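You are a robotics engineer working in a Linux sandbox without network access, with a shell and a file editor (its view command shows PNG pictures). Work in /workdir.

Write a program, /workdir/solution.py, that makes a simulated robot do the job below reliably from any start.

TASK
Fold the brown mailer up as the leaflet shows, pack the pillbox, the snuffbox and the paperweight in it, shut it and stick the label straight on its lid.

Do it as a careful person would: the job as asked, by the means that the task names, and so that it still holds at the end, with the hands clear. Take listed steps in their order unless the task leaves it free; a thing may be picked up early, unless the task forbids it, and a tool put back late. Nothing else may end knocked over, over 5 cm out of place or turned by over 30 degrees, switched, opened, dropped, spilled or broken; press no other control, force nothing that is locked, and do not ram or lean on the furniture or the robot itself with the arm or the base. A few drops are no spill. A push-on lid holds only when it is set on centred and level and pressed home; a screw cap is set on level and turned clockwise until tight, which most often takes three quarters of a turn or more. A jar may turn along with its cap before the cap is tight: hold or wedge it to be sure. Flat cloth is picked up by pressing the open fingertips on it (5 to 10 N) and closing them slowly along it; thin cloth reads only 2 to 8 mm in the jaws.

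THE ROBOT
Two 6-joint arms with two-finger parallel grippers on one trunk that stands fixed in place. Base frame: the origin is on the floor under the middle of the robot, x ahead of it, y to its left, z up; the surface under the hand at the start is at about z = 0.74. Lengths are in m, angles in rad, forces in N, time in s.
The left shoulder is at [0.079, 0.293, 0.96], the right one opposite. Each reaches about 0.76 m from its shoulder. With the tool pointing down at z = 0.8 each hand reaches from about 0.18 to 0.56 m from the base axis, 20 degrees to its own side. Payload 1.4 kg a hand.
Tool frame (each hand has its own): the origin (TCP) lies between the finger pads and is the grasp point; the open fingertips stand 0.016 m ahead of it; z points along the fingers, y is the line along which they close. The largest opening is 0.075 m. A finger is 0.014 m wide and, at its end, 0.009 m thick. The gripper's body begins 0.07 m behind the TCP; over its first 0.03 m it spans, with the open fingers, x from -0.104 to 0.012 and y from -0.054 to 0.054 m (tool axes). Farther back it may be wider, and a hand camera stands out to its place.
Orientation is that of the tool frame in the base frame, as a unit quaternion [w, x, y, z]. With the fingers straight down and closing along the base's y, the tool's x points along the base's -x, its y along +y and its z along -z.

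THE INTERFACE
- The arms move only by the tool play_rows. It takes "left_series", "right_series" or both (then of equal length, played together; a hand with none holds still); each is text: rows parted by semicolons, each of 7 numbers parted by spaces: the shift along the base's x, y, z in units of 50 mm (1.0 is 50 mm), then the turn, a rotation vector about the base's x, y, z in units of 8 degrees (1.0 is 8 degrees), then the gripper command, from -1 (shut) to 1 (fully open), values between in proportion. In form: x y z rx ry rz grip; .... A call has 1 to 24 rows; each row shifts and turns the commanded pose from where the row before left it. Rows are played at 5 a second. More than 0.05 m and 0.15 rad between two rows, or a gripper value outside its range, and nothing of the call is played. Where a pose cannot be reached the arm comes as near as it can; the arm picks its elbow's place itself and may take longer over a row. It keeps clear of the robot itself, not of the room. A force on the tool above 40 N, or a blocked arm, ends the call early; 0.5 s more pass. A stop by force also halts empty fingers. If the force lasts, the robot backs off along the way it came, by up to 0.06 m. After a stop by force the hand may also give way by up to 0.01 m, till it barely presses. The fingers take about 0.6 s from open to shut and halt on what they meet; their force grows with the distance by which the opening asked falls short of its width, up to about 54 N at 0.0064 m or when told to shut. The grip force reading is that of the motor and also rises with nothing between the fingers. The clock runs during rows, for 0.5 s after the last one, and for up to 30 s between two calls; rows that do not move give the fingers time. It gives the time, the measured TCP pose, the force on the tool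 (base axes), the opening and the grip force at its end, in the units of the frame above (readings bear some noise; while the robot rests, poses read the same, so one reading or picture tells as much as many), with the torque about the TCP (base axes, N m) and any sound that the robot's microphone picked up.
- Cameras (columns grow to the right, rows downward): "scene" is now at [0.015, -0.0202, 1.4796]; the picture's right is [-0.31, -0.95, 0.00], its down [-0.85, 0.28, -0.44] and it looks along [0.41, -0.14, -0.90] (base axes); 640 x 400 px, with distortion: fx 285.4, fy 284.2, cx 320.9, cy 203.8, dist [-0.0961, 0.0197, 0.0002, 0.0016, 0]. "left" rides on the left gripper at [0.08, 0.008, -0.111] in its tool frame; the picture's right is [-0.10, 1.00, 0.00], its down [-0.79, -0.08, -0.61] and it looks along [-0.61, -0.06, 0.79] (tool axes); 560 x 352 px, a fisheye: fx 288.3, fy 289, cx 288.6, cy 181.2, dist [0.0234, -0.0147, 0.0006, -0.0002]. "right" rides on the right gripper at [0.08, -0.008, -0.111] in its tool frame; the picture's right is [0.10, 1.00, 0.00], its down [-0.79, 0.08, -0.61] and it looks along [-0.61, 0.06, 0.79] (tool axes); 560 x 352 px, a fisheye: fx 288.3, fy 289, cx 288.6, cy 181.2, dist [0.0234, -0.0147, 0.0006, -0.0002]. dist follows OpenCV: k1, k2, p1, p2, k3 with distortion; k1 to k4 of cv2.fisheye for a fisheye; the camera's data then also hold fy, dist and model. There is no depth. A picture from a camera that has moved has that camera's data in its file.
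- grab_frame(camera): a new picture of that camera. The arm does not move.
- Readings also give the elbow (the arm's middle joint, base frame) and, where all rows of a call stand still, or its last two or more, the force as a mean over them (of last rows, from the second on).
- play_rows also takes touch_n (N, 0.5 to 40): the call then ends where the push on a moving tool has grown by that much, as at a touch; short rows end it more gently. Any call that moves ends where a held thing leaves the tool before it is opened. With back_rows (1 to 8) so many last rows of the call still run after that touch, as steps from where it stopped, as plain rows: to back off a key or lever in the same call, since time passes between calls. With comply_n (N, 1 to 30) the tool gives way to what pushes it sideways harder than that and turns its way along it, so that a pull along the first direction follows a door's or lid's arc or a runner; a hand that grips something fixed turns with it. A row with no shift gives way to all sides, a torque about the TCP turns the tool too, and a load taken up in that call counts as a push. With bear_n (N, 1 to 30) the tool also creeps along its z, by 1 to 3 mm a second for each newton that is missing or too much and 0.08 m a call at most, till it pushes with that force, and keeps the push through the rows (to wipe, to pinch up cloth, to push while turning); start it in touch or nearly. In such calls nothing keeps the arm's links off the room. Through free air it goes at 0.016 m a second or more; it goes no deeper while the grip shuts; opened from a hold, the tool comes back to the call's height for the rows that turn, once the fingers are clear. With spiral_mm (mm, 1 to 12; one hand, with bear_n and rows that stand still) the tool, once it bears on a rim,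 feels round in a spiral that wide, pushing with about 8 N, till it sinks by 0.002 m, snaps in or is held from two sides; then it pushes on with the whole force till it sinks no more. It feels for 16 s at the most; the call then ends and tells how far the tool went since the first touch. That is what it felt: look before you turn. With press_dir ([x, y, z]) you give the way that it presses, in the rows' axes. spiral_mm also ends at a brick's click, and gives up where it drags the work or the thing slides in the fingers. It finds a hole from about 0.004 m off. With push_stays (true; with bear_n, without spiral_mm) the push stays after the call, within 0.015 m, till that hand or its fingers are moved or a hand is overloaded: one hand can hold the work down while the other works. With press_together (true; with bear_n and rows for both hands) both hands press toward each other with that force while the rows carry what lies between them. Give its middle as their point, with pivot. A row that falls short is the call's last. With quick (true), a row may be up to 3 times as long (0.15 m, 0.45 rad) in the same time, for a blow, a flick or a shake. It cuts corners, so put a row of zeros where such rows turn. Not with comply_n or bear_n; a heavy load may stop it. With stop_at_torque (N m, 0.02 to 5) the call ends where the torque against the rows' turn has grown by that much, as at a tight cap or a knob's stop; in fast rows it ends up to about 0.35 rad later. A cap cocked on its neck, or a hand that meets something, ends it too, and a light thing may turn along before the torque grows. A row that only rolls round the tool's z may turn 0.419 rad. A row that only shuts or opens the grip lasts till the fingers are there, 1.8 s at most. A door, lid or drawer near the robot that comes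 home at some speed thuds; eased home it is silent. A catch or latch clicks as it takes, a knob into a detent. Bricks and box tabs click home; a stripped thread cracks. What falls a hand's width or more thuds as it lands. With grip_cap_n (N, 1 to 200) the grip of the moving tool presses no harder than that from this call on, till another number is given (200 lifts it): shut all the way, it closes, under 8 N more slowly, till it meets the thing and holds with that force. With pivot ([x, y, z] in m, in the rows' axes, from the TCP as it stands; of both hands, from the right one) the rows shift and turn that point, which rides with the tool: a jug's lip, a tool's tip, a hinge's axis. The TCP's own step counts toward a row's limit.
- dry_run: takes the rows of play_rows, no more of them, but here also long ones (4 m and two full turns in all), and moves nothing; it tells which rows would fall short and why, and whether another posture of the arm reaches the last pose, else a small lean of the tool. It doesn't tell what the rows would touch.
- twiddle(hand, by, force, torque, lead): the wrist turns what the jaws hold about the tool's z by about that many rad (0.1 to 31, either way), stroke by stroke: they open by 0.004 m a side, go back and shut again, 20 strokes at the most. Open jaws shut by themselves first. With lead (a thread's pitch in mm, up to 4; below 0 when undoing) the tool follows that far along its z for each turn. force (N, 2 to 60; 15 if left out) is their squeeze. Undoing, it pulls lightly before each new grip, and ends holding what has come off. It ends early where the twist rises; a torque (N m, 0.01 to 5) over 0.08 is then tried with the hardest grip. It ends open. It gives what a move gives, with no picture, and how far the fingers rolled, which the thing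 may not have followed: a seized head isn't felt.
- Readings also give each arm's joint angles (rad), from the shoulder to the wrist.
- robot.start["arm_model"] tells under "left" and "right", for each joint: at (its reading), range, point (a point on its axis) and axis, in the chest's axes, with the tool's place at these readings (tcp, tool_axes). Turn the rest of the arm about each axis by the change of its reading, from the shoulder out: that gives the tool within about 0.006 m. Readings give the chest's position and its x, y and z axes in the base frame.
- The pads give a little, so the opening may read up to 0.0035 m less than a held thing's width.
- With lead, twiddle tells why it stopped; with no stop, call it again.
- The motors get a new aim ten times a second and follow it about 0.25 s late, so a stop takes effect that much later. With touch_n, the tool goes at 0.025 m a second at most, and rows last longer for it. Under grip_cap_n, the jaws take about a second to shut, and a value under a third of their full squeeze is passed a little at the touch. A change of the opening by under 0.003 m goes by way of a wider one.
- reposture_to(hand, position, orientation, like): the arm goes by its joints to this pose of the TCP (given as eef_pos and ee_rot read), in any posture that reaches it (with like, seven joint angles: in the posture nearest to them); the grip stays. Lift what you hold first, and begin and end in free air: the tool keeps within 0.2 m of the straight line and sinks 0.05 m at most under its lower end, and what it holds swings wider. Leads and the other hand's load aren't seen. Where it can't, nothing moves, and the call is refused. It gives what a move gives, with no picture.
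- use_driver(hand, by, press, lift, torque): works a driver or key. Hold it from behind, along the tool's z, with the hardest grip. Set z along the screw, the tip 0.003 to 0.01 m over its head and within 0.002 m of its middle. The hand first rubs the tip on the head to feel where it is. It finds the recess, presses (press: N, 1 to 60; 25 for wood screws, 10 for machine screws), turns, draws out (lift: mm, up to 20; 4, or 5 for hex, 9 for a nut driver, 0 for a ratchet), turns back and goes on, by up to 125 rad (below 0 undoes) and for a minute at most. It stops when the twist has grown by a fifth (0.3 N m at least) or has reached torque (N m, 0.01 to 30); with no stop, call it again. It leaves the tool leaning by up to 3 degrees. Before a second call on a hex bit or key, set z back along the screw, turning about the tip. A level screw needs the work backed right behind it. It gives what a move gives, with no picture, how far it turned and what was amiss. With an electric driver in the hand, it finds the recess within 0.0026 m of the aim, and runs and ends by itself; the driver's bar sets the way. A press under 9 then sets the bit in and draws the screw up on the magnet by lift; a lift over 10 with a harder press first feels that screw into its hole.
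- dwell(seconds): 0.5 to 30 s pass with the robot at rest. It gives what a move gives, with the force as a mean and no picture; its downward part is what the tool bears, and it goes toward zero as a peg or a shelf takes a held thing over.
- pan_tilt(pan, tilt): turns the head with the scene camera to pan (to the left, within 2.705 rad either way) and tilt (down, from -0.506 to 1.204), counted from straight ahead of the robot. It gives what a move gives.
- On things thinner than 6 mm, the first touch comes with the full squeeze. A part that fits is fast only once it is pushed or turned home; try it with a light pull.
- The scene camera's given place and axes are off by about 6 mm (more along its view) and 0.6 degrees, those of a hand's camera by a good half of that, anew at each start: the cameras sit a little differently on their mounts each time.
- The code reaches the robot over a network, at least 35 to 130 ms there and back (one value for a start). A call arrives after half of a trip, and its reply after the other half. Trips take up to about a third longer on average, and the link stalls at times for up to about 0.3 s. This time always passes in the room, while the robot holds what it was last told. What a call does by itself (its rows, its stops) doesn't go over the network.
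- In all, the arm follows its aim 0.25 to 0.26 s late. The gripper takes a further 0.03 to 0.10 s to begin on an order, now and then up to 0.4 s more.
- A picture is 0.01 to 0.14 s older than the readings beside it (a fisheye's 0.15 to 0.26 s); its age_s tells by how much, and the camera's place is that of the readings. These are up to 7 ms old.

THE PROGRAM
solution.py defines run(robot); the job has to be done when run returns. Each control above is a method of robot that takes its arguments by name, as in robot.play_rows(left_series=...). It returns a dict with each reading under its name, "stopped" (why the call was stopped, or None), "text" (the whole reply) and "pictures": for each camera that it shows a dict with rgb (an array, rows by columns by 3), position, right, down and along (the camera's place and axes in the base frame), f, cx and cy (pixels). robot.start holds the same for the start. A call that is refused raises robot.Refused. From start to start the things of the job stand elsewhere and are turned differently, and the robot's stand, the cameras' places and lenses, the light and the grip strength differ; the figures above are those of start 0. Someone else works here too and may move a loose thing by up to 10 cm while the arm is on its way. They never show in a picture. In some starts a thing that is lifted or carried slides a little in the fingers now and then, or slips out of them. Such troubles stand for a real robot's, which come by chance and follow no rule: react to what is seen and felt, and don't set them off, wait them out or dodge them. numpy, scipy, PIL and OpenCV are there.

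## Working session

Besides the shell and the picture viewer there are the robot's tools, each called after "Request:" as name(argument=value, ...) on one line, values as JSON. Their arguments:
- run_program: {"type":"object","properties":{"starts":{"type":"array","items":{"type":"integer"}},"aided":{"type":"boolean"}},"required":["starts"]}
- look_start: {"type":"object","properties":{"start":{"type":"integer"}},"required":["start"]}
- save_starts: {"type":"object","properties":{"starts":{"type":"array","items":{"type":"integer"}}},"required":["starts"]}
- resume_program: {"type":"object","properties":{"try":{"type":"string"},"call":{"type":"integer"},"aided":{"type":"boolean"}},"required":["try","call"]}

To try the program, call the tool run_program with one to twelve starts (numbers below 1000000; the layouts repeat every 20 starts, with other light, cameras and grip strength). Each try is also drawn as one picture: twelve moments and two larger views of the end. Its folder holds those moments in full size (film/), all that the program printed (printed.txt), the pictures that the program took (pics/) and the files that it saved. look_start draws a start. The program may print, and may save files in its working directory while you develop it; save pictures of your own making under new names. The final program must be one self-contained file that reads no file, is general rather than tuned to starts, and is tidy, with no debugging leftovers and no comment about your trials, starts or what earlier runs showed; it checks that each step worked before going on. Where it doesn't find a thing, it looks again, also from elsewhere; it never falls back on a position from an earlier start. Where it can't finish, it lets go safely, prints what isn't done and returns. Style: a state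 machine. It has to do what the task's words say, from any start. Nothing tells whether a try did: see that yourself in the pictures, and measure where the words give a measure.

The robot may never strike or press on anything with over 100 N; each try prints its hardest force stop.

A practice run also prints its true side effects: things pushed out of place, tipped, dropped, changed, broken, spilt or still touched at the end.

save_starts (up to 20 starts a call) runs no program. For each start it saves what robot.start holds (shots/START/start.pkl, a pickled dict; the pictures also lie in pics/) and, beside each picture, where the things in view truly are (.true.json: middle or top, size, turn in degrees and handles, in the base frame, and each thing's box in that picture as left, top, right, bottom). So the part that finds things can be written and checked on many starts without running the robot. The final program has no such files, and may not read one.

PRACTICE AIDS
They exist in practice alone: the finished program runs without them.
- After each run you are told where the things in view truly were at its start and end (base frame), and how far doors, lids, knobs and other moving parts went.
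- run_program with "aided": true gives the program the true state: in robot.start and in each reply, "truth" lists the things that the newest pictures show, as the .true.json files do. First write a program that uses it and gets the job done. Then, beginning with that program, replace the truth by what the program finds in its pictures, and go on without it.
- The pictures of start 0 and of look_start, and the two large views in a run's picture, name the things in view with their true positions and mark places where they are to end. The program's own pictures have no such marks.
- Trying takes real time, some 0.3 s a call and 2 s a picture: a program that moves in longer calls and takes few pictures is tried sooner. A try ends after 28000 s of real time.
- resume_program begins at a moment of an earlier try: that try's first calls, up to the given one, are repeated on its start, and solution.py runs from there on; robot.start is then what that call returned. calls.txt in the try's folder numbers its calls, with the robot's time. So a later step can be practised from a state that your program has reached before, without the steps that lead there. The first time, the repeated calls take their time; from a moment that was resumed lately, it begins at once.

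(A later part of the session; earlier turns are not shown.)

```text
truly, parts that move: brown mailer left inner wall turns from 90 (shut) to 0 (open) degrees: -0 at the start, -0 to 109 on the way, 96.3 at the end; brown mailer left wall top turns from 90 (shut) to 0 (open) degrees: -0 at the start, -0.7 to 99.5 on the way, 82.8 at the end; brown mailer left back ear turns from 90 (shut) to 0 (open) degrees: 0 at the start, -52 to 153.3 on the way, 89.4 at the end; brown mailer left outer wall turns from 90 (shut) to 0 (open) degrees: -0 at the start, -0 to 90.5 on the way, 89.5 at the end; brown mailer left lid wing turns from 90 (shut) to 0 (open) degrees: 0 at the start, 0 to 145.5 on the way, 86.6 at the end; brown mailer back wall turns from 90 (shut) to 0 (open) degrees: -0 at the start, -0 to 152.7 on the way, 91.4 at the end; brown mailer left front ear turns from 90 (shut) to 0 (open) degrees: -0 at the start, -27.8 to 152.5 on the way, 89.4 at the end; brown mailer front wall turns from 90 (shut) to 0 (open) degrees: 0 at the start, 0 to 148.5 on the way, 88.7 at the end
FAILURE shut_lid could not go on: the left hand cannot reach 
end t=1044 cpu=96 F=89 B=91 lid=27 tuck=68 Lw=87 Rw=86 | (312.0 -110.2 -31.8)

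start 123: the program ran to its end; ended at 1020 s after 556 calls; force stops 2, the hardest at 40 N; side effects: none; picture: runs/093_start123/film.png
truly, at the start (base frame, m): brown mailer middle [0.41, -0.106, 0.741], turned -65.0 degrees; pillbox middle [0.456, 0.249, 0.751], turned -122.0 degrees; brown mailer inside top [0.414, -0.104, 0.743], turned -65.0 degrees; snuffbox middle [0.718, 0.213, 0.751], turned 43.0 degrees; paperweight middle [0.605, 0.156, 0.751], turned -146.0 degrees; label middle [0.408, -0.481, 0.815], turned -69.0 degrees; brown mailer front wall middle [0.338, -0.139, 0.741], turned to 0.0 degrees (shut 90.0, open 0.0); brown mailer right front ear middle [0.388, -0.245, 0.741], turned to -0.0 degrees (shut 90.0, open 0.0); brown mailer right outer wall middle [0.463, -0.221, 0.741], turned to -0.0 degrees (shut 90.0, open 0.0); brown mailer right wall top middle [0.475, -0.249, 0.741], turned to -0.0 degrees (shut 90.0, open 0.0); brown mailer right inner wall middle [0.488, -0.276, 0.741], turned to 0.0 degrees (shut 90.0, open 0.0); brown mailer left front ear middle [0.291, -0.032, 0.741], turned to -0.0 degrees (shut 90.0, open 0.0); brown mailer back wall middle [0.482, -0.073, 0.741], turned to -0.0 degrees (shut 90.0, open 0.0); brown mailer right back ear middle [0.53, -0.18, 0.741], turned to 0.0 degrees (shut 90.0, open 0.0); brown mailer left outer wall middle [0.357, 0.008, 0.741], turned to -0.0 degrees (shut 90.0, open 0.0); brown mailer left wall top middle [0.345, 0.037, 0.741], turned to -0.0 degrees (shut 90.0, open 0.0)
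truly, at the end (base frame, m): brown mailer middle [0.307, -0.097, 0.741], turned -118.0 degrees; pillbox middle [0.295, -0.168, 0.754], turned -121.0 degrees; brown mailer inside top [0.311, -0.099, 0.743], turned -118.0 degrees; snuffbox middle [0.31, -0.098, 0.754], turned 58.0 degrees; paperweight middle [0.362, -0.057, 0.754], turned -161.0 degrees; label middle [0.408, -0.481, 0.815], turned -69.0 degrees; brown mailer right lid wing middle [0.273, -0.179, 0.83], turned to 85.2 degrees (shut 90.0, open 0.0); brown mailer left lid wing middle [0.356, -0.022, 0.83], turned to 84.5 degrees (shut 90.0, open 0.0); brown mailer tuck flap middle [0.287, -0.087, 0.876], turned to 77.6 degrees (shut 90.0, open 0.0); brown mailer right wall top middle [0.263, -0.181, 0.797], turned to 82.6 degrees (shut 90.0, open 0.0); brown mailer left wall top middle [0.351, -0.013, 0.797], turned to 80.5 degrees (shut 90.0, open 0.0); brown mailer lid middle [0.329, -0.109, 0.84], turned to 28.5 degrees (shut 90.0, open 0.0); brown mailer right outer wall middle [0.261, -0.184, 0.769], turned to 89.5 degrees (shut 90.0, open 0.0); brown mailer right inner wall middle [0.265, -0.178, 0.771], turned to 96.6 degrees (shut 90.0, open 0.0); brown mailer left outer wall middle [0.353, -0.01, 0.769], turned to 89.6 degrees (shut 90.0, open 0.0); brown mailer left inner wall middle [0.35, -0.016, 0.771], turned to 98.7 degrees (shut 90.0, open 0.0)
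truly, parts that move: brown mailer front wall turns from 90 (shut) to 0 (open) degrees: 0 at the start, 0 to 147.1 on the way, 88.3 at the end; brown mailer right front ear turns from 90 (shut) to 0 (open) degrees: -0 at the start, -24.8 to 153.9 on the way, 89.4 at the end; brown mailer right outer wall turns from 90 (shut) to 0 (open) degrees: -0 at the start, -0 to 90.5 on the way, 89.5 at the end; brown mailer right wall top turns from 90 (shut) to 0 (open) degrees: -0 at the start, -0.4 to 98.8 on the way, 82.6 at the end; brown mailer right inner wall turns from 90 (shut) to 0 (open) degrees: 0 at the start, 0 to 109.2 on the way, 96.6 at the end; brown mailer left front ear turns from 90 (shut) to 0 (open) degrees: -0 at the start, -24.8 to 154.8 on the way, 89.4 at the end; brown mailer back wall turns from 90 (shut) to 0 (open) degrees: -0 at the start, -0 to 152.6 on the way, 91.4 at the end; brown mailer right back ear turns from 90 (shut) to 0 (open) degrees: 0 at the start, -51 to 153.9 on the way, 89.4 at the end
FAILURE shut_lid could not go on: the left hand cannot reach 
end t=1020 cpu=104 F=88 B=91 lid=28 tuck=78 Lw=84 Rw=85 | (307.1 -97.0 -27.7)

start 125: the program ran to its end; ended at 1060 s after 533 calls; force stops 1, the hardest at 40 N; side effects: none; picture: runs/093_start125/film.png
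truly, at the start (base frame, m): brown mailer middle [0.257, -0.151, 0.741], turned -115.0 degrees; pillbox middle [0.526, 0.141, 0.751], turned 35.0 degrees; brown mailer inside top [0.26, -0.153, 0.743], turned -115.0 degrees; snuffbox middle [0.26, 0.148, 0.751], turned 128.0 degrees; paperweight middle [0.482, 0.062, 0.751], turned 169.0 degrees; label middle [0.345, -0.448, 0.815], turned -75.0 degrees; brown mailer back wall middle [0.329, -0.184, 0.741], turned to -0.0 degrees (shut 90.0, open 0.0); brown mailer lid middle [0.399, -0.217, 0.741], turned to -0.0 degrees (shut 90.0, open 0.0); brown mailer right back ear middle [0.278, -0.29, 0.741], turned to 0.0 degrees (shut 90.0, open 0.0); brown mailer right lid wing middle [0.354, -0.314, 0.741], turned to 0.0 degrees (shut 90.0, open 0.0); brown mailer tuck flap middle [0.466, -0.248, 0.741], turned to -0.0 degrees (shut 90.0, open 0.0); brown mailer right outer wall middle [0.204, -0.265, 0.741], turned to -0.0 degrees (shut 90.0, open 0.0); brown mailer left back ear middle [0.377, -0.077, 0.741], turned to 0.0 degrees (shut 90.0, open 0.0); brown mailer left lid wing middle [0.444, -0.12, 0.741], turned to 0.0 degrees (shut 90.0, open 0.0); brown mailer right wall top middle [0.191, -0.293, 0.741], turned to -0.0 degrees (shut 90.0, open 0.0); brown mailer front wall middle [0.185, -0.118, 0.741], turned to 0.0 degrees (shut 90.0, open 0.0)
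truly, at the end (base frame, m): label middle [0.416, -0.019, 0.796], turned -61.0 degrees; label feeder middle [0.389, -0.436, 0.777], turned -75.0 degrees; brown mailer left wall top middle [0.358, 0.086, 0.797], turned to 80.6 degrees (shut 90.0, open 0.0); brown mailer left outer wall middle [0.357, 0.089, 0.769], turned to 89.6 degrees (shut 90.0, open 0.0); brown mailer left inner wall middle [0.36, 0.083, 0.771], turned to 98.5 degrees (shut 90.0, open 0.0); brown mailer left lid wing middle [0.363, 0.08, 0.774], turned to 88.9 degrees (shut 90.0, open 0.0); brown mailer right wall top middle [0.452, -0.079, 0.797], turned to 82.1 degrees (shut 90.0, open 0.0); brown mailer right outer wall middle [0.454, -0.082, 0.769], turned to 89.5 degrees (shut 90.0, open 0.0); brown mailer right inner wall middle [0.45, -0.076, 0.771], turned to 97.1 degrees (shut 90.0, open 0.0); brown mailer right lid wing middle [0.449, -0.072, 0.774], turned to 88.9 degrees (shut 90.0, open 0.0)
truly, parts that move: brown mailer back wall turns from 90 (shut) to 0 (open) degrees: -0 at the start, -0 to 143.8 on the way, 91.4 at the end; brown mailer lid turns from 90 (shut) to 0 (open) degrees: -0 at the start, -1.8 to 92 on the way, 91.2 at the end; brown mailer right back ear turns from 90 (shut) to 0 (open) degrees: 0 at the start, -46.7 to 151.4 on the way, 89.4 at the end; brown mailer right lid wing turns from 90 (shut) to 0 (open) degrees: 0 at the start, -0.4 to 144 on the way, 88.9 at the end; brown mailer tuck flap turns from 90 (shut) to 0 (open) degrees: -0 at the start, -16.1 to 136.8 on the way, 88.4 at the end; brown mailer right outer wall turns from 90 (shut) to 0 (open) degrees: -0 at the start, -0 to 90.5 on the way, 89.5 at the end; brown mailer left back ear turns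 from 90 (shut) to 0 (open) degrees: 0 at the start, -48.3 to 153.3 on the way, 89.4 at the end; brown mailer left lid wing turns from 90 (shut) to 0 (open) degrees: 0 at the start, 0 to 142.8 on the way, 88.9 at the end
end t=1059 cpu=94 F=89 B=91 lid=91 tuck=88 Lw=89 Rw=89 | (405.2 3.5 29.6)

start 128: the program ran to its end; ended at 1034 s after 531 calls; force stops 0; side effects: none; picture: runs/093_start128/film.png
truly, at the start (base frame, m): brown mailer middle [0.278, -0.121, 0.741], turned -88.0 degrees; pillbox middle [0.503, 0.223, 0.751], turned 82.0 degrees; brown mailer inside top [0.282, -0.121, 0.743], turned -88.0 degrees; snuffbox middle [0.347, 0.216, 0.751], turned 85.0 degrees; paperweight middle [0.428, 0.123, 0.751], turned 178.0 degrees; label middle [0.48, -0.33, 0.815], turned -111.0 degrees; brown mailer back wall middle [0.357, -0.119, 0.741], turned to -0.0 degrees (shut 90.0, open 0.0); brown mailer front wall middle [0.199, -0.123, 0.741], turned to -0.0 degrees (shut 90.0, open 0.0); brown mailer right back ear middle [0.359, -0.236, 0.741], turned to 0.0 degrees (shut 90.0, open 0.0); brown mailer right outer wall middle [0.282, -0.247, 0.741], turned to -0.0 degrees (shut 90.0, open 0.0); brown mailer lid middle [0.435, -0.117, 0.741], turned to -0.0 degrees (shut 90.0, open 0.0); brown mailer left back ear middle [0.353, -0.002, 0.741], turned to 0.0 degrees (shut 90.0, open 0.0); brown mailer left outer wall middle [0.275, 0.005, 0.741], turned to -0.0 degrees (shut 90.0, open 0.0); brown mailer right front ear middle [0.204, -0.24, 0.741], turned to -0.0 degrees (shut 90.0, open 0.0); brown mailer right wall top middle [0.282, -0.278, 0.741], turned to 0.0 degrees (shut 90.0, open 0.0); brown mailer left front ear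 middle [0.197, -0.006, 0.741], turned to -0.0 degrees (shut 90.0, open 0.0)
truly, at the end (base frame, m): brown mailer middle [0.327, -0.162, 0.741], turned -110.0 degrees; pillbox middle [0.308, -0.2, 0.754], turned 80.0 degrees; brown mailer inside top [0.331, -0.163, 0.743], turned -110.0 degrees; snuffbox middle [0.316, -0.138, 0.754], turned 72.0 degrees; paperweight middle [0.346, -0.093, 0.754], turned 169.0 degrees; label middle [0.48, -0.33, 0.815], turned -111.0 degrees; brown mailer right lid wing middle [0.306, -0.248, 0.833], turned to 85.7 degrees (shut 90.0, open 0.0); brown mailer left lid wing middle [0.367, -0.082, 0.833], turned to 85.9 degrees (shut 90.0, open 0.0); brown mailer tuck flap middle [0.31, -0.155, 0.884], turned to 66.5 degrees (shut 90.0, open 0.0); brown mailer right wall top middle [0.294, -0.251, 0.797], turned to 83.3 degrees (shut 90.0, open 0.0); brown mailer left wall top middle [0.36, -0.072, 0.797], turned to 83.8 degrees (shut 90.0, open 0.0); brown mailer right outer wall middle [0.293, -0.254, 0.769], turned to 89.5 degrees (shut 90.0, open 0.0); brown mailer right inner wall middle [0.295, -0.247, 0.771], turned to 95.9 degrees (shut 90.0, open 0.0); brown mailer lid middle [0.353, -0.171, 0.841], turned to 25.6 degrees (shut 90.0, open 0.0); brown mailer left outer wall middle [0.361, -0.069, 0.769], turned to 89.5 degrees (shut 90.0, open 0.0); brown mailer left inner wall middle [0.359, -0.076, 0.771], turned to 95.4 degrees (shut 90.0, open 0.0)
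truly, parts that move: brown mailer back wall turns from 90 (shut) to 0 (open) degrees: -0 at the start, -0 to 151.6 on the way, 91.1 at the end; brown mailer front wall turns from 90 (shut) to 0 (open) degrees: -0 at the start, -0 to 147 on the way, 88.9 at the end; brown mailer right back ear turns from 90 (shut) to 0 (open) degrees: 0 at the start, -46.5 to 143.8 on the way, 89.5 at the end; brown mailer right outer wall turns from 90 (shut) to 0 (open) degrees: -0 at the start, -0 to 90.7 on the way, 89.5 at the end; brown mailer lid turns from 90 (shut) to 0 (open) degrees: -0 at the start, -1.8 to 57 on the way, 25.6 at the end; brown mailer left back ear turns from 90 (shut) to 0 (open) degrees: 0 at the start, -23.8 to 149 on the way, 89.4 at the end; brown mailer left outer wall turns from 90 (shut) to 0 (open) degrees: -0 at the start, -0.1 to 90.5 on the way, 89.5 at the end; brown mailer right front ear turns from 90 (shut) to 0 (open) degrees: -0 at the start, -24.4 to 142 on the way, 89.4 at the end
FAILURE shut_lid could not go on: the left hand cannot reach 
end t=1033 cpu=92 F=89 B=91 lid=26 tuck=66 Lw=86 Rw=86 | (327.0 -161.6 -20.3)

start 129: the program ran to its end; ended at 363 s after 197 calls; force stops 0; side effects: none; picture: runs/093_start129/film.png
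truly, at the start (base frame, m): brown mailer middle [0.344, 0.06, 0.741], turned -75.0 degrees; pillbox middle [0.632, 0.274, 0.751], turned 78.0 degrees; brown mailer inside top [0.348, 0.061, 0.743], turned -75.0 degrees; snuffbox middle [0.359, 0.376, 0.751], turned 16.0 degrees; paperweight middle [0.433, 0.281, 0.751], turned -127.0 degrees; label middle [0.403, -0.24, 0.815], turned -123.0 degrees; brown mailer left inner wall middle [0.296, 0.241, 0.741], turned to -0.0 degrees (shut 90.0, open 0.0); brown mailer left wall top middle [0.304, 0.212, 0.741], turned to -0.0 degrees (shut 90.0, open 0.0); brown mailer left outer wall middle [0.312, 0.182, 0.741], turned to -0.0 degrees (shut 90.0, open 0.0); brown mailer left back ear middle [0.389, 0.193, 0.741], turned to 0.0 degrees (shut 90.0, open 0.0); brown mailer left front ear middle [0.239, 0.154, 0.741], turned to -0.0 degrees (shut 90.0, open 0.0); label feeder middle [0.442, -0.264, 0.777], turned -123.0 degrees; brown mailer left lid wing middle [0.469, 0.203, 0.741], turned to 0.0 degrees (shut 90.0, open 0.0); brown mailer back wall middle [0.421, 0.08, 0.741], turned to -0.0 degrees (shut 90.0, open 0.0); brown mailer front wall middle [0.268, 0.04, 0.741], turned to 0.0 degrees (shut 90.0, open 0.0); brown mailer lid middle [0.495, 0.1, 0.741], turned to -0.0 degrees (shut 90.0, open 0.0)
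truly, at the end (base frame, m): brown mailer middle [0.308, 0.121, 0.741], turned -88.0 degrees; pillbox middle [0.475, 0.531, 0.751], turned 48.0 degrees; brown mailer inside top [0.312, 0.122, 0.743], turned -88.0 degrees; snuffbox middle [0.474, 0.455, 0.751], turned 74.0 degrees; paperweight middle [0.401, 0.456, 0.751], turned -128.0 degrees; label middle [0.403, -0.24, 0.815], turned -123.0 degrees; brown mailer left wall top middle [0.303, 0.278, 0.742], turned to -0.0 degrees (shut 90.0, open 0.0); brown mailer left inner wall middle [0.303, 0.308, 0.742], turned to -0.0 degrees (shut 90.0, open 0.0); brown mailer right wall top middle [0.313, -0.035, 0.742], turned to -0.0 degrees (shut 90.0, open 0.0); brown mailer right inner wall middle [0.314, -0.065, 0.742], turned to -0.0 degrees (shut 90.0, open 0.0); brown mailer left outer wall middle [0.304, 0.247, 0.742], turned to 0.2 degrees (shut 90.0, open 0.0); brown mailer right outer wall middle [0.312, -0.004, 0.742], turned to 0.0 degrees (shut 90.0, open 0.0); brown mailer left front ear middle [0.227, 0.236, 0.742], turned to 0.2 degrees (shut 90.0, open 0.0); brown mailer right front ear middle [0.234, 0.002, 0.742], turned to 0.0 degrees (shut 90.0, open 0.0); brown mailer right back ear middle [0.389, 0.007, 0.749], turned to 0.1 degrees (shut 90.0, open 0.0); brown mailer left back ear middle [0.381, 0.241, 0.749], turned to 0.1 degrees (shut 90.0, open 0.0)
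truly, parts that move: brown mailer left inner wall turns from 90 (shut) to 0 (open) degrees: -0 at the start, -0 to -0 on the way, -0 at the end; brown mailer left wall top turns from 90 (shut) to 0 (open) degrees: -0 at the start, -0 to -0 on the way, -0 at the end; brown mailer left outer wall turns from 90 (shut) to 0 (open) degrees: -0 at the start, -0 to 0.2 on the way, 0.2 at the end; brown mailer left back ear turns from 90 (shut) to 0 (open) degrees: 0 at the start, 0 to 0.1 on the way, 0.1 at the end; brown mailer left front ear turns from 90 (shut) to 0 (open) degrees: -0 at the start, -0 to 0.2 on the way, 0.2 at the end; brown mailer left lid wing turns from 90 (shut) to 0 (open) degrees: 0 at the start, 0 to 0.3 on the way, 0.3 at the end; brown mailer back wall turns from 90 (shut) to 0 (open) degrees: -0 at the start, -0 to 48.4 on the way, 16.4 at the end; brown mailer front wall turns from 90 (shut) to 0 (open) degrees: 0 at the start, 0 to 0.2 on the way, 0.2 at the end
FAILURE lift_back_wall could not lift the back wall
end t=362 cpu=43 B=16 lid=26 Rw=5 | (308.1 121.4 1.8)

start 131: the program ran to its end; ended at 1018 s after 513 calls; force stops 0; side effects: none; picture: runs/093_start131/film.png
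truly, at the start (base frame, m): brown mailer middle [0.383, -0.094, 0.741], turned -122.0 degrees; pillbox middle [0.321, 0.127, 0.751], turned -168.0 degrees; brown mailer inside top [0.386, -0.096, 0.743], turned -122.0 degrees; snuffbox middle [0.396, 0.172, 0.751], turned 95.0 degrees; paperweight middle [0.553, 0.097, 0.751], turned 103.0 degrees; label middle [0.454, -0.501, 0.815], turned -68.0 degrees; brown mailer right outer wall middle [0.316, -0.201, 0.741], turned to -0.0 degrees (shut 90.0, open 0.0); brown mailer right wall top middle [0.299, -0.227, 0.741], turned to -0.0 degrees (shut 90.0, open 0.0); brown mailer right back ear middle [0.386, -0.234, 0.741], turned to 0.0 degrees (shut 90.0, open 0.0); brown mailer right inner wall middle [0.283, -0.252, 0.741], turned to 0.0 degrees (shut 90.0, open 0.0); brown mailer right front ear middle [0.255, -0.152, 0.741], turned to -0.0 degrees (shut 90.0, open 0.0); brown mailer left front ear middle [0.379, 0.047, 0.741], turned to -0.0 degrees (shut 90.0, open 0.0); brown mailer front wall middle [0.316, -0.052, 0.741], turned to 0.0 degrees (shut 90.0, open 0.0); brown mailer back wall middle [0.45, -0.136, 0.741], turned to -0.0 degrees (shut 90.0, open 0.0); brown mailer right lid wing middle [0.459, -0.268, 0.741], turned to 0.0 degrees (shut 90.0, open 0.0); brown mailer lid middle [0.515, -0.177, 0.741], turned to -0.0 degrees (shut 90.0, open 0.0)
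truly, at the end (base frame, m): label middle [0.448, -0.02, 0.796], turned -60.0 degrees; label feeder middle [0.496, -0.483, 0.777], turned -68.0 degrees; brown mailer left wall top middle [0.385, 0.082, 0.797], turned to 84.7 degrees (shut 90.0, open 0.0); brown mailer left outer wall middle [0.383, 0.085, 0.769], turned to 89.5 degrees (shut 90.0, open 0.0); brown mailer left inner wall middle [0.387, 0.079, 0.77], turned to 94.5 degrees (shut 90.0, open 0.0); brown mailer left lid wing middle [0.389, 0.076, 0.774], turned to 88.9 degrees (shut 90.0, open 0.0); brown mailer right wall top middle [0.48, -0.083, 0.797], turned to 81.9 degrees (shut 90.0, open 0.0); brown mailer right outer wall middle [0.482, -0.086, 0.769], turned to 89.5 degrees (shut 90.0, open 0.0); brown mailer right inner wall middle [0.478, -0.08, 0.771], turned to 97.3 degrees (shut 90.0, open 0.0)
truly, parts that move: brown mailer right outer wall turns from 90 (shut) to 0 (open) degrees: -0 at the start, -0 to 90.6 on the way, 89.5 at the end; brown mailer right wall top turns from 90 (shut) to 0 (open) degrees: -0 at the start, -0.5 to 99.5 on the way, 81.9 at the end; brown mailer right back ear turns from 90 (shut) to 0 (open) degrees: 0 at the start, -45.3 to 147.8 on the way, 89.4 at the end; brown mailer right inner wall turns from 90 (shut) to 0 (open) degrees: 0 at the start, 0 to 108.2 on the way, 97.3 at the end; brown mailer right front ear turns from 90 (shut) to 0 (open) degrees: -0 at the start, -26.9 to 151 on the way, 89.4 at the end; brown mailer left front ear turns from 90 (shut) to 0 (open) degrees: -0 at the start, -26.9 to 155 on the way, 89.4 at the end; brown mailer front wall turns from 90 (shut) to 0 (open) degrees: 0 at the start, 0 to 147.8 on the way, 89 at the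 end; brown mailer back wall turns from 90 (shut) to 0 (open) degrees: -0 at the start, -0 to 151.1 on the way, 91.4 at the end
end t=1017 cpu=88 F=89 B=91 lid=91 tuck=88 Lw=89 Rw=89 | (432.5 -0.5 29.9)

start 132: the program ran to its end; ended at 1060 s after 544 calls; force stops 2, the hardest at 40 N; side effects: none; picture: runs/093_start132/film.png
truly, at the start (base frame, m): brown mailer middle [0.285, 0.063, 0.741], turned -117.0 degrees; pillbox middle [0.279, 0.43, 0.751], turned 85.0 degrees; brown mailer inside top [0.289, 0.061, 0.743], turned -117.0 degrees; snuffbox middle [0.295, 0.307, 0.751], turned -13.0 degrees; paperweight middle [0.383, 0.391, 0.751], turned -144.0 degrees; label middle [0.251, -0.25, 0.815], turned -125.0 degrees; label feeder middle [0.288, -0.276, 0.777], turned -125.0 degrees; brown mailer left front ear middle [0.27, 0.203, 0.741], turned to -0.0 degrees (shut 90.0, open 0.0); brown mailer left inner wall middle [0.37, 0.23, 0.741], turned to -0.0 degrees (shut 90.0, open 0.0); brown mailer left wall top middle [0.357, 0.203, 0.741], turned to -0.0 degrees (shut 90.0, open 0.0); brown mailer left outer wall middle [0.343, 0.175, 0.741], turned to -0.0 degrees (shut 90.0, open 0.0); brown mailer right lid wing middle [0.376, -0.103, 0.741], turned to 0.0 degrees (shut 90.0, open 0.0); brown mailer right inner wall middle [0.2, -0.103, 0.741], turned to 0.0 degrees (shut 90.0, open 0.0); brown mailer right back ear middle [0.301, -0.076, 0.741], turned to 0.0 degrees (shut 90.0, open 0.0); brown mailer front wall middle [0.215, 0.099, 0.741], turned to 0.0 degrees (shut 90.0, open 0.0); brown mailer left back ear middle [0.408, 0.132, 0.741], turned to 0.0 degrees (shut 90.0, open 0.0)
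truly, at the end (base frame, m): label middle [0.434, -0.012, 0.796], turned -60.0 degrees; label feeder middle [0.288, -0.276, 0.777], turned -125.0 degrees; brown mailer left wall top middle [0.369, 0.091, 0.797], turned to 82.6 degrees (shut 90.0, open 0.0); brown mailer left outer wall middle [0.368, 0.093, 0.769], turned to 89.5 degrees (shut 90.0, open 0.0); brown mailer left inner wall middle [0.371, 0.087, 0.771], turned to 96.6 degrees (shut 90.0, open 0.0); brown mailer left lid wing middle [0.374, 0.084, 0.774], turned to 88.9 degrees (shut 90.0, open 0.0); brown mailer left front ear middle [0.341, 0.075, 0.77], turned to 89.4 degrees (shut 90.0, open 0.0); brown mailer right front ear middle [0.433, -0.092, 0.77], turned to 89.4 degrees (shut 90.0, open 0.0); brown mailer right wall top middle [0.462, -0.076, 0.797], turned to 84.7 degrees (shut 90.0, open 0.0); brown mailer right outer wall middle [0.463, -0.079, 0.769], turned to 89.5 degrees (shut 90.0, open 0.0); brown mailer right inner wall middle [0.46, -0.073, 0.77], turned to 94.5 degrees (shut 90.0, open 0.0); brown mailer front wall middle [0.367, -0.019, 0.769], turned to 82.9 degrees (shut 90.0, open 0.0)
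truly, parts that move: brown mailer left front ear turns from 90 (shut) to 0 (open) degrees: -0 at the start, -21.9 to 157 on the way, 89.4 at the end; brown mailer left inner wall turns from 90 (shut) to 0 (open) degrees: -0 at the start, -0 to 109.6 on the way, 96.6 at the end; brown mailer left wall top turns from 90 (shut) to 0 (open) degrees: -0 at the start, -0.8 to 98.7 on the way, 82.6 at the end; brown mailer left outer wall turns from 90 (shut) to 0 (open) degrees: -0 at the start, -0.1 to 90.5 on the way, 89.5 at the end; brown mailer right lid wing turns from 90 (shut) to 0 (open) degrees: 0 at the start, -0.4 to 144.5 on the way, 88.9 at the end; brown mailer right inner wall turns from 90 (shut) to 0 (open) degrees: 0 at the start, -0.2 to 105 on the way, 94.5 at the end; brown mailer right back ear turns from 90 (shut) to 0 (open) degrees: 0 at the start, -40.8 to 147.4 on the way, 89.4 at the end; brown mailer front wall turns from 90 (shut) to 0 (open) degrees: 0 at the start, 0 to 146.1 on the way, 82.9 at the end
end t=1060 cpu=96 F=83 B=91 lid=91 tuck=88 Lw=89 Rw=89 | (415.4 7.2 29.0)

start 133: the program ran to its end; ended at 1020 s after 506 calls; force stops 1, the hardest at 40 N; side effects: none; picture: runs/093_start133/film.png
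truly, at the start (base frame, m): brown mailer middle [0.31, 0.014, 0.741], turned -106.0 degrees; pillbox middle [0.23, 0.329, 0.751], turned -107.0 degrees; brown mailer inside top [0.314, 0.013, 0.743], turned -106.0 degrees; snuffbox middle [0.422, 0.371, 0.751], turned -162.0 degrees; paperweight middle [0.48, 0.26, 0.751], turned -49.0 degrees; label middle [0.393, -0.31, 0.815], turned -72.0 degrees; brown mailer right outer wall middle [0.276, -0.108, 0.741], turned to -0.0 degrees (shut 90.0, open 0.0); brown mailer right front ear middle [0.204, -0.078, 0.741], turned to -0.0 degrees (shut 90.0, open 0.0); brown mailer right wall top middle [0.268, -0.137, 0.741], turned to -0.0 degrees (shut 90.0, open 0.0); brown mailer right back ear middle [0.353, -0.12, 0.741], turned to 0.0 degrees (shut 90.0, open 0.0); brown mailer right inner wall middle [0.26, -0.166, 0.741], turned to 0.0 degrees (shut 90.0, open 0.0); brown mailer front wall middle [0.235, 0.035, 0.741], turned to 0.0 degrees (shut 90.0, open 0.0); brown mailer back wall middle [0.387, -0.008, 0.741], turned to -0.0 degrees (shut 90.0, open 0.0); brown mailer left inner wall middle [0.361, 0.194, 0.741], turned to -0.0 degrees (shut 90.0, open 0.0); brown mailer left wall top middle [0.353, 0.165, 0.741], turned to -0.0 degrees (shut 90.0, open 0.0); brown mailer left front ear middle [0.268, 0.148, 0.741], turned to -0.0 degrees (shut 90.0, open 0.0)
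truly, at the end (base frame, m): label middle [0.434, -0.026, 0.796], turned -61.0 degrees; label feeder middle [0.436, -0.296, 0.777], turned -72.0 degrees; brown mailer left wall top middle [0.37, 0.078, 0.797], turned to 81.9 degrees (shut 90.0, open 0.0); brown mailer left outer wall middle [0.368, 0.081, 0.769], turned to 89.5 degrees (shut 90.0, open 0.0); brown mailer left inner wall middle [0.372, 0.075, 0.771], turned to 97.3 degrees (shut 90.0, open 0.0); brown mailer left lid wing middle [0.376, 0.072, 0.774], turned to 88.9 degrees (shut 90.0, open 0.0); brown mailer right wall top middle [0.465, -0.087, 0.797], turned to 83.0 degrees (shut 90.0, open 0.0); brown mailer right outer wall middle [0.466, -0.09, 0.769], turned to 89.5 degrees (shut 90.0, open 0.0); brown mailer right inner wall middle [0.463, -0.084, 0.771], turned to 96.2 degrees (shut 90.0, open 0.0); brown mailer right lid wing middle [0.463, -0.079, 0.774], turned to 88.9 degrees (shut 90.0, open 0.0)
truly, parts that move: brown mailer right outer wall turns from 90 (shut) to 0 (open) degrees: -0 at the start, -0 to 90.5 on the way, 89.5 at the end; brown mailer right front ear turns from 90 (shut) to 0 (open) degrees: -0 at the start, -27.8 to 150.5 on the way, 89.4 at the end; brown mailer right wall top turns from 90 (shut) to 0 (open) degrees: -0 at the start, -0.5 to 99.4 on the way, 83 at the end; brown mailer right back ear turns from 90 (shut) to 0 (open) degrees: 0 at the start, -44.9 to 149.6 on the way, 89.5 at the end; brown mailer right inner wall turns from 90 (shut) to 0 (open) degrees: 0 at the start, 0 to 109.6 on the way, 96.2 at the end; brown mailer front wall turns from 90 (shut) to 0 (open) degrees: 0 at the start, 0 to 148.3 on the way, 91.1 at the end; brown mailer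 back wall turns from 90 (shut) to 0 (open) degrees: -0 at the start, -0 to 129.1 on the way, 89.5 at the end; brown mailer left inner wall turns from 90 (shut) to 0 (open) degrees: -0 at the start, -0 to 107 on the way, 97.3 at the end
end t=1020 cpu=91 F=91 B=90 lid=93 tuck=86 Lw=89 Rw=89 | (417.3 -4.5 29.8)

start 134: the program ran to its end; ended at 955 s after 503 calls; force stops 0; side effects: none; picture: runs/093_start134/film.png
truly, at the start (base frame, m): brown mailer middle [0.208, 0.09, 0.741], turned -90.0 degrees; pillbox middle [0.218, 0.499, 0.751], turned -69.0 degrees; brown mailer inside top [0.212, 0.09, 0.743], turned -90.0 degrees; snuffbox middle [0.355, 0.329, 0.751], turned 148.0 degrees; paperweight middle [0.376, 0.444, 0.751], turned 172.0 degrees; label middle [0.334, -0.255, 0.815], turned -115.0 degrees; brown mailer back wall middle [0.287, 0.09, 0.741], turned to -0.0 degrees (shut 90.0, open 0.0); brown mailer right back ear middle [0.285, -0.027, 0.741], turned to 0.0 degrees (shut 90.0, open 0.0); brown mailer right outer wall middle [0.208, -0.036, 0.741], turned to -0.0 degrees (shut 90.0, open 0.0); brown mailer lid middle [0.364, 0.09, 0.741], turned to -0.0 degrees (shut 90.0, open 0.0); brown mailer right lid wing middle [0.365, -0.017, 0.741], turned to 0.0 degrees (shut 90.0, open 0.0); brown mailer right wall top middle [0.208, -0.067, 0.741], turned to -0.0 degrees (shut 90.0, open 0.0); brown mailer right inner wall middle [0.208, -0.097, 0.741], turned to 0.0 degrees (shut 90.0, open 0.0); brown mailer left back ear middle [0.285, 0.207, 0.741], turned to 0.0 degrees (shut 90.0, open 0.0); brown mailer tuck flap middle [0.438, 0.09, 0.741], turned to -0.0 degrees (shut 90.0, open 0.0); brown mailer left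 lid wing middle [0.365, 0.197, 0.741], turned to 0.0 degrees (shut 90.0, open 0.0)
truly, at the end (base frame, m): label middle [0.334, -0.255, 0.815], turned -115.0 degrees; brown mailer right wall top middle [0.4, -0.072, 0.797], turned to 81.8 degrees (shut 90.0, open 0.0); brown mailer left wall top middle [0.401, 0.119, 0.797], turned to 81.3 degrees (shut 90.0, open 0.0); brown mailer right lid wing middle [0.401, -0.064, 0.774], turned to 88.9 degrees (shut 90.0, open 0.0); brown mailer right outer wall middle [0.4, -0.075, 0.769], turned to 89.5 degrees (shut 90.0, open 0.0); brown mailer left lid wing middle [0.402, 0.111, 0.774], turned to 88.9 degrees (shut 90.0, open 0.0); brown mailer right inner wall middle [0.4, -0.068, 0.771], turned to 97.3 degrees (shut 90.0, open 0.0); brown mailer left outer wall middle [0.401, 0.122, 0.769], turned to 89.6 degrees (shut 90.0, open 0.0); brown mailer left inner wall middle [0.401, 0.115, 0.771], turned to 97.8 degrees (shut 90.0, open 0.0); brown mailer lid middle [0.401, 0.024, 0.794], turned to 91.7 degrees (shut 90.0, open 0.0); brown mailer tuck flap middle [0.352, 0.024, 0.768], turned to 87.8 degrees (shut 90.0, open 0.0); brown mailer front wall middle [0.349, 0.024, 0.769], turned to 89.5 degrees (shut 90.0, open 0.0); brown mailer back wall middle [0.451, 0.023, 0.769], turned to 90.9 degrees (shut 90.0, open 0.0); label feeder middle [0.376, -0.275, 0.777], turned -115.0 degrees; leaflet middle [0.688, -0.005, 0.873], turned -90.0 degrees
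truly, parts that move: brown mailer back wall turns from 90 (shut) to 0 (open) degrees: -0 at the start, -0 to 149.9 on the way, 90.9 at the end; brown mailer right back ear turns from 90 (shut) to 0 (open) degrees: 0 at the start, -40.7 to 144.7 on the way, 89.4 at the end; brown mailer right outer wall turns from 90 (shut) to 0 (open) degrees: -0 at the start, -0 to 90.6 on the way, 89.5 at the end; brown mailer lid turns from 90 (shut) to 0 (open) degrees: -0 at the start, -1.8 to 91.8 on the way, 91.7 at the end; brown mailer right lid wing turns from 90 (shut) to 0 (open) degrees: 0 at the start, -0.4 to 144.5 on the way, 88.9 at the end; brown mailer right wall top turns from 90 (shut) to 0 (open) degrees: -0 at the start, -0.4 to 97.5 on the way, 81.8 at the end; brown mailer right inner wall turns from 90 (shut) to 0 (open) degrees: 0 at the start, -0.6 to 112.2 on the way, 97.3 at the end; brown mailer left back ear turns from 90 (shut) to 0 (open) degrees: 0 at the start, -42.3 to 148.9 on the way, 89.4 at the end
FAILURE turn_box could not go on: the right hand cannot reach 
end t=954 cpu=96 F=90 B=91 lid=92 tuck=88 Lw=89 Rw=89 | (400.5 23.6 -0.3)

start 137: the program ran to its end; ended at 1021 s after 504 calls; force stops 1, the hardest at 40 N; side effects: none; picture: runs/093_start137/film.png
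truly, at the start (base frame, m): brown mailer middle [0.27, -0.012, 0.741], turned -73.0 degrees; pillbox middle [0.213, 0.335, 0.751], turned -85.0 degrees; brown mailer inside top [0.274, -0.011, 0.743], turned -73.0 degrees; snuffbox middle [0.329, 0.216, 0.751], turned 19.0 degrees; paperweight middle [0.252, 0.232, 0.751], turned -21.0 degrees; label middle [0.463, -0.358, 0.815], turned -71.0 degrees; brown mailer front wall middle [0.194, -0.035, 0.741], turned to 0.0 degrees (shut 90.0, open 0.0); brown mailer left lid wing middle [0.389, 0.135, 0.741], turned to 0.0 degrees (shut 90.0, open 0.0); brown mailer back wall middle [0.346, 0.011, 0.741], turned to -0.0 degrees (shut 90.0, open 0.0); brown mailer right outer wall middle [0.306, -0.133, 0.741], turned to -0.0 degrees (shut 90.0, open 0.0); brown mailer left back ear middle [0.31, 0.123, 0.741], turned to 0.0 degrees (shut 90.0, open 0.0); brown mailer right front ear middle [0.229, -0.147, 0.741], turned to -0.0 degrees (shut 90.0, open 0.0); brown mailer right back ear middle [0.378, -0.102, 0.741], turned to 0.0 degrees (shut 90.0, open 0.0); brown mailer right wall top middle [0.315, -0.162, 0.741], turned to -0.0 degrees (shut 90.0, open 0.0); brown mailer left outer wall middle [0.234, 0.109, 0.741], turned to -0.0 degrees (shut 90.0, open 0.0); brown mailer left front ear middle [0.162, 0.078, 0.741], turned to -0.0 degrees (shut 90.0, open 0.0)
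truly, at the end (base frame, m): label middle [0.434, -0.018, 0.796], turned -60.0 degrees; label feeder middle [0.506, -0.343, 0.777], turned -71.0 degrees; brown mailer left wall top middle [0.37, 0.084, 0.797], turned to 86.4 degrees (shut 90.0, open 0.0); brown mailer left outer wall middle [0.368, 0.087, 0.769], turned to 89.5 degrees (shut 90.0, open 0.0); brown mailer left inner wall middle [0.372, 0.081, 0.77], turned to 92.9 degrees (shut 90.0, open 0.0); brown mailer left lid wing middle [0.375, 0.078, 0.774], turned to 88.9 degrees (shut 90.0, open 0.0); brown mailer right wall top middle [0.466, -0.08, 0.797], turned to 82.4 degrees (shut 90.0, open 0.0); brown mailer right outer wall middle [0.468, -0.083, 0.769], turned to 89.5 degrees (shut 90.0, open 0.0); brown mailer right inner wall middle [0.464, -0.077, 0.771], turned to 96.8 degrees (shut 90.0, open 0.0)
truly, parts that move: brown mailer front wall turns from 90 (shut) to 0 (open) degrees: 0 at the start, 0 to 146.5 on the way, 89 at the end; brown mailer left lid wing turns from 90 (shut) to 0 (open) degrees: 0 at the start, 0 to 143 on the way, 88.9 at the end; brown mailer back wall turns from 90 (shut) to 0 (open) degrees: -0 at the start, -0 to 151.1 on the way, 91.4 at the end; brown mailer right outer wall turns from 90 (shut) to 0 (open) degrees: -0 at the start, -0 to 90.5 on the way, 89.5 at the end; brown mailer left back ear turns from 90 (shut) to 0 (open) degrees: 0 at the start, -46.4 to 146.1 on the way, 89.4 at the end; brown mailer right front ear turns from 90 (shut) to 0 (open) degrees: -0 at the start, -23.1 to 144.2 on the way, 89.4 at the end; brown mailer right back ear turns from 90 (shut) to 0 (open) degrees: 0 at the start, -45 to 148.2 on the way, 89.4 at the end; brown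 mailer right wall top turns from 90 (shut) to 0 (open) degrees: -0 at the start, -0.5 to 98.1 on the way, 82.4 at the end
end t=1020 cpu=89 F=89 B=91 lid=91 tuck=88 Lw=89 Rw=89 | (418.0 2.0 30.3)
```

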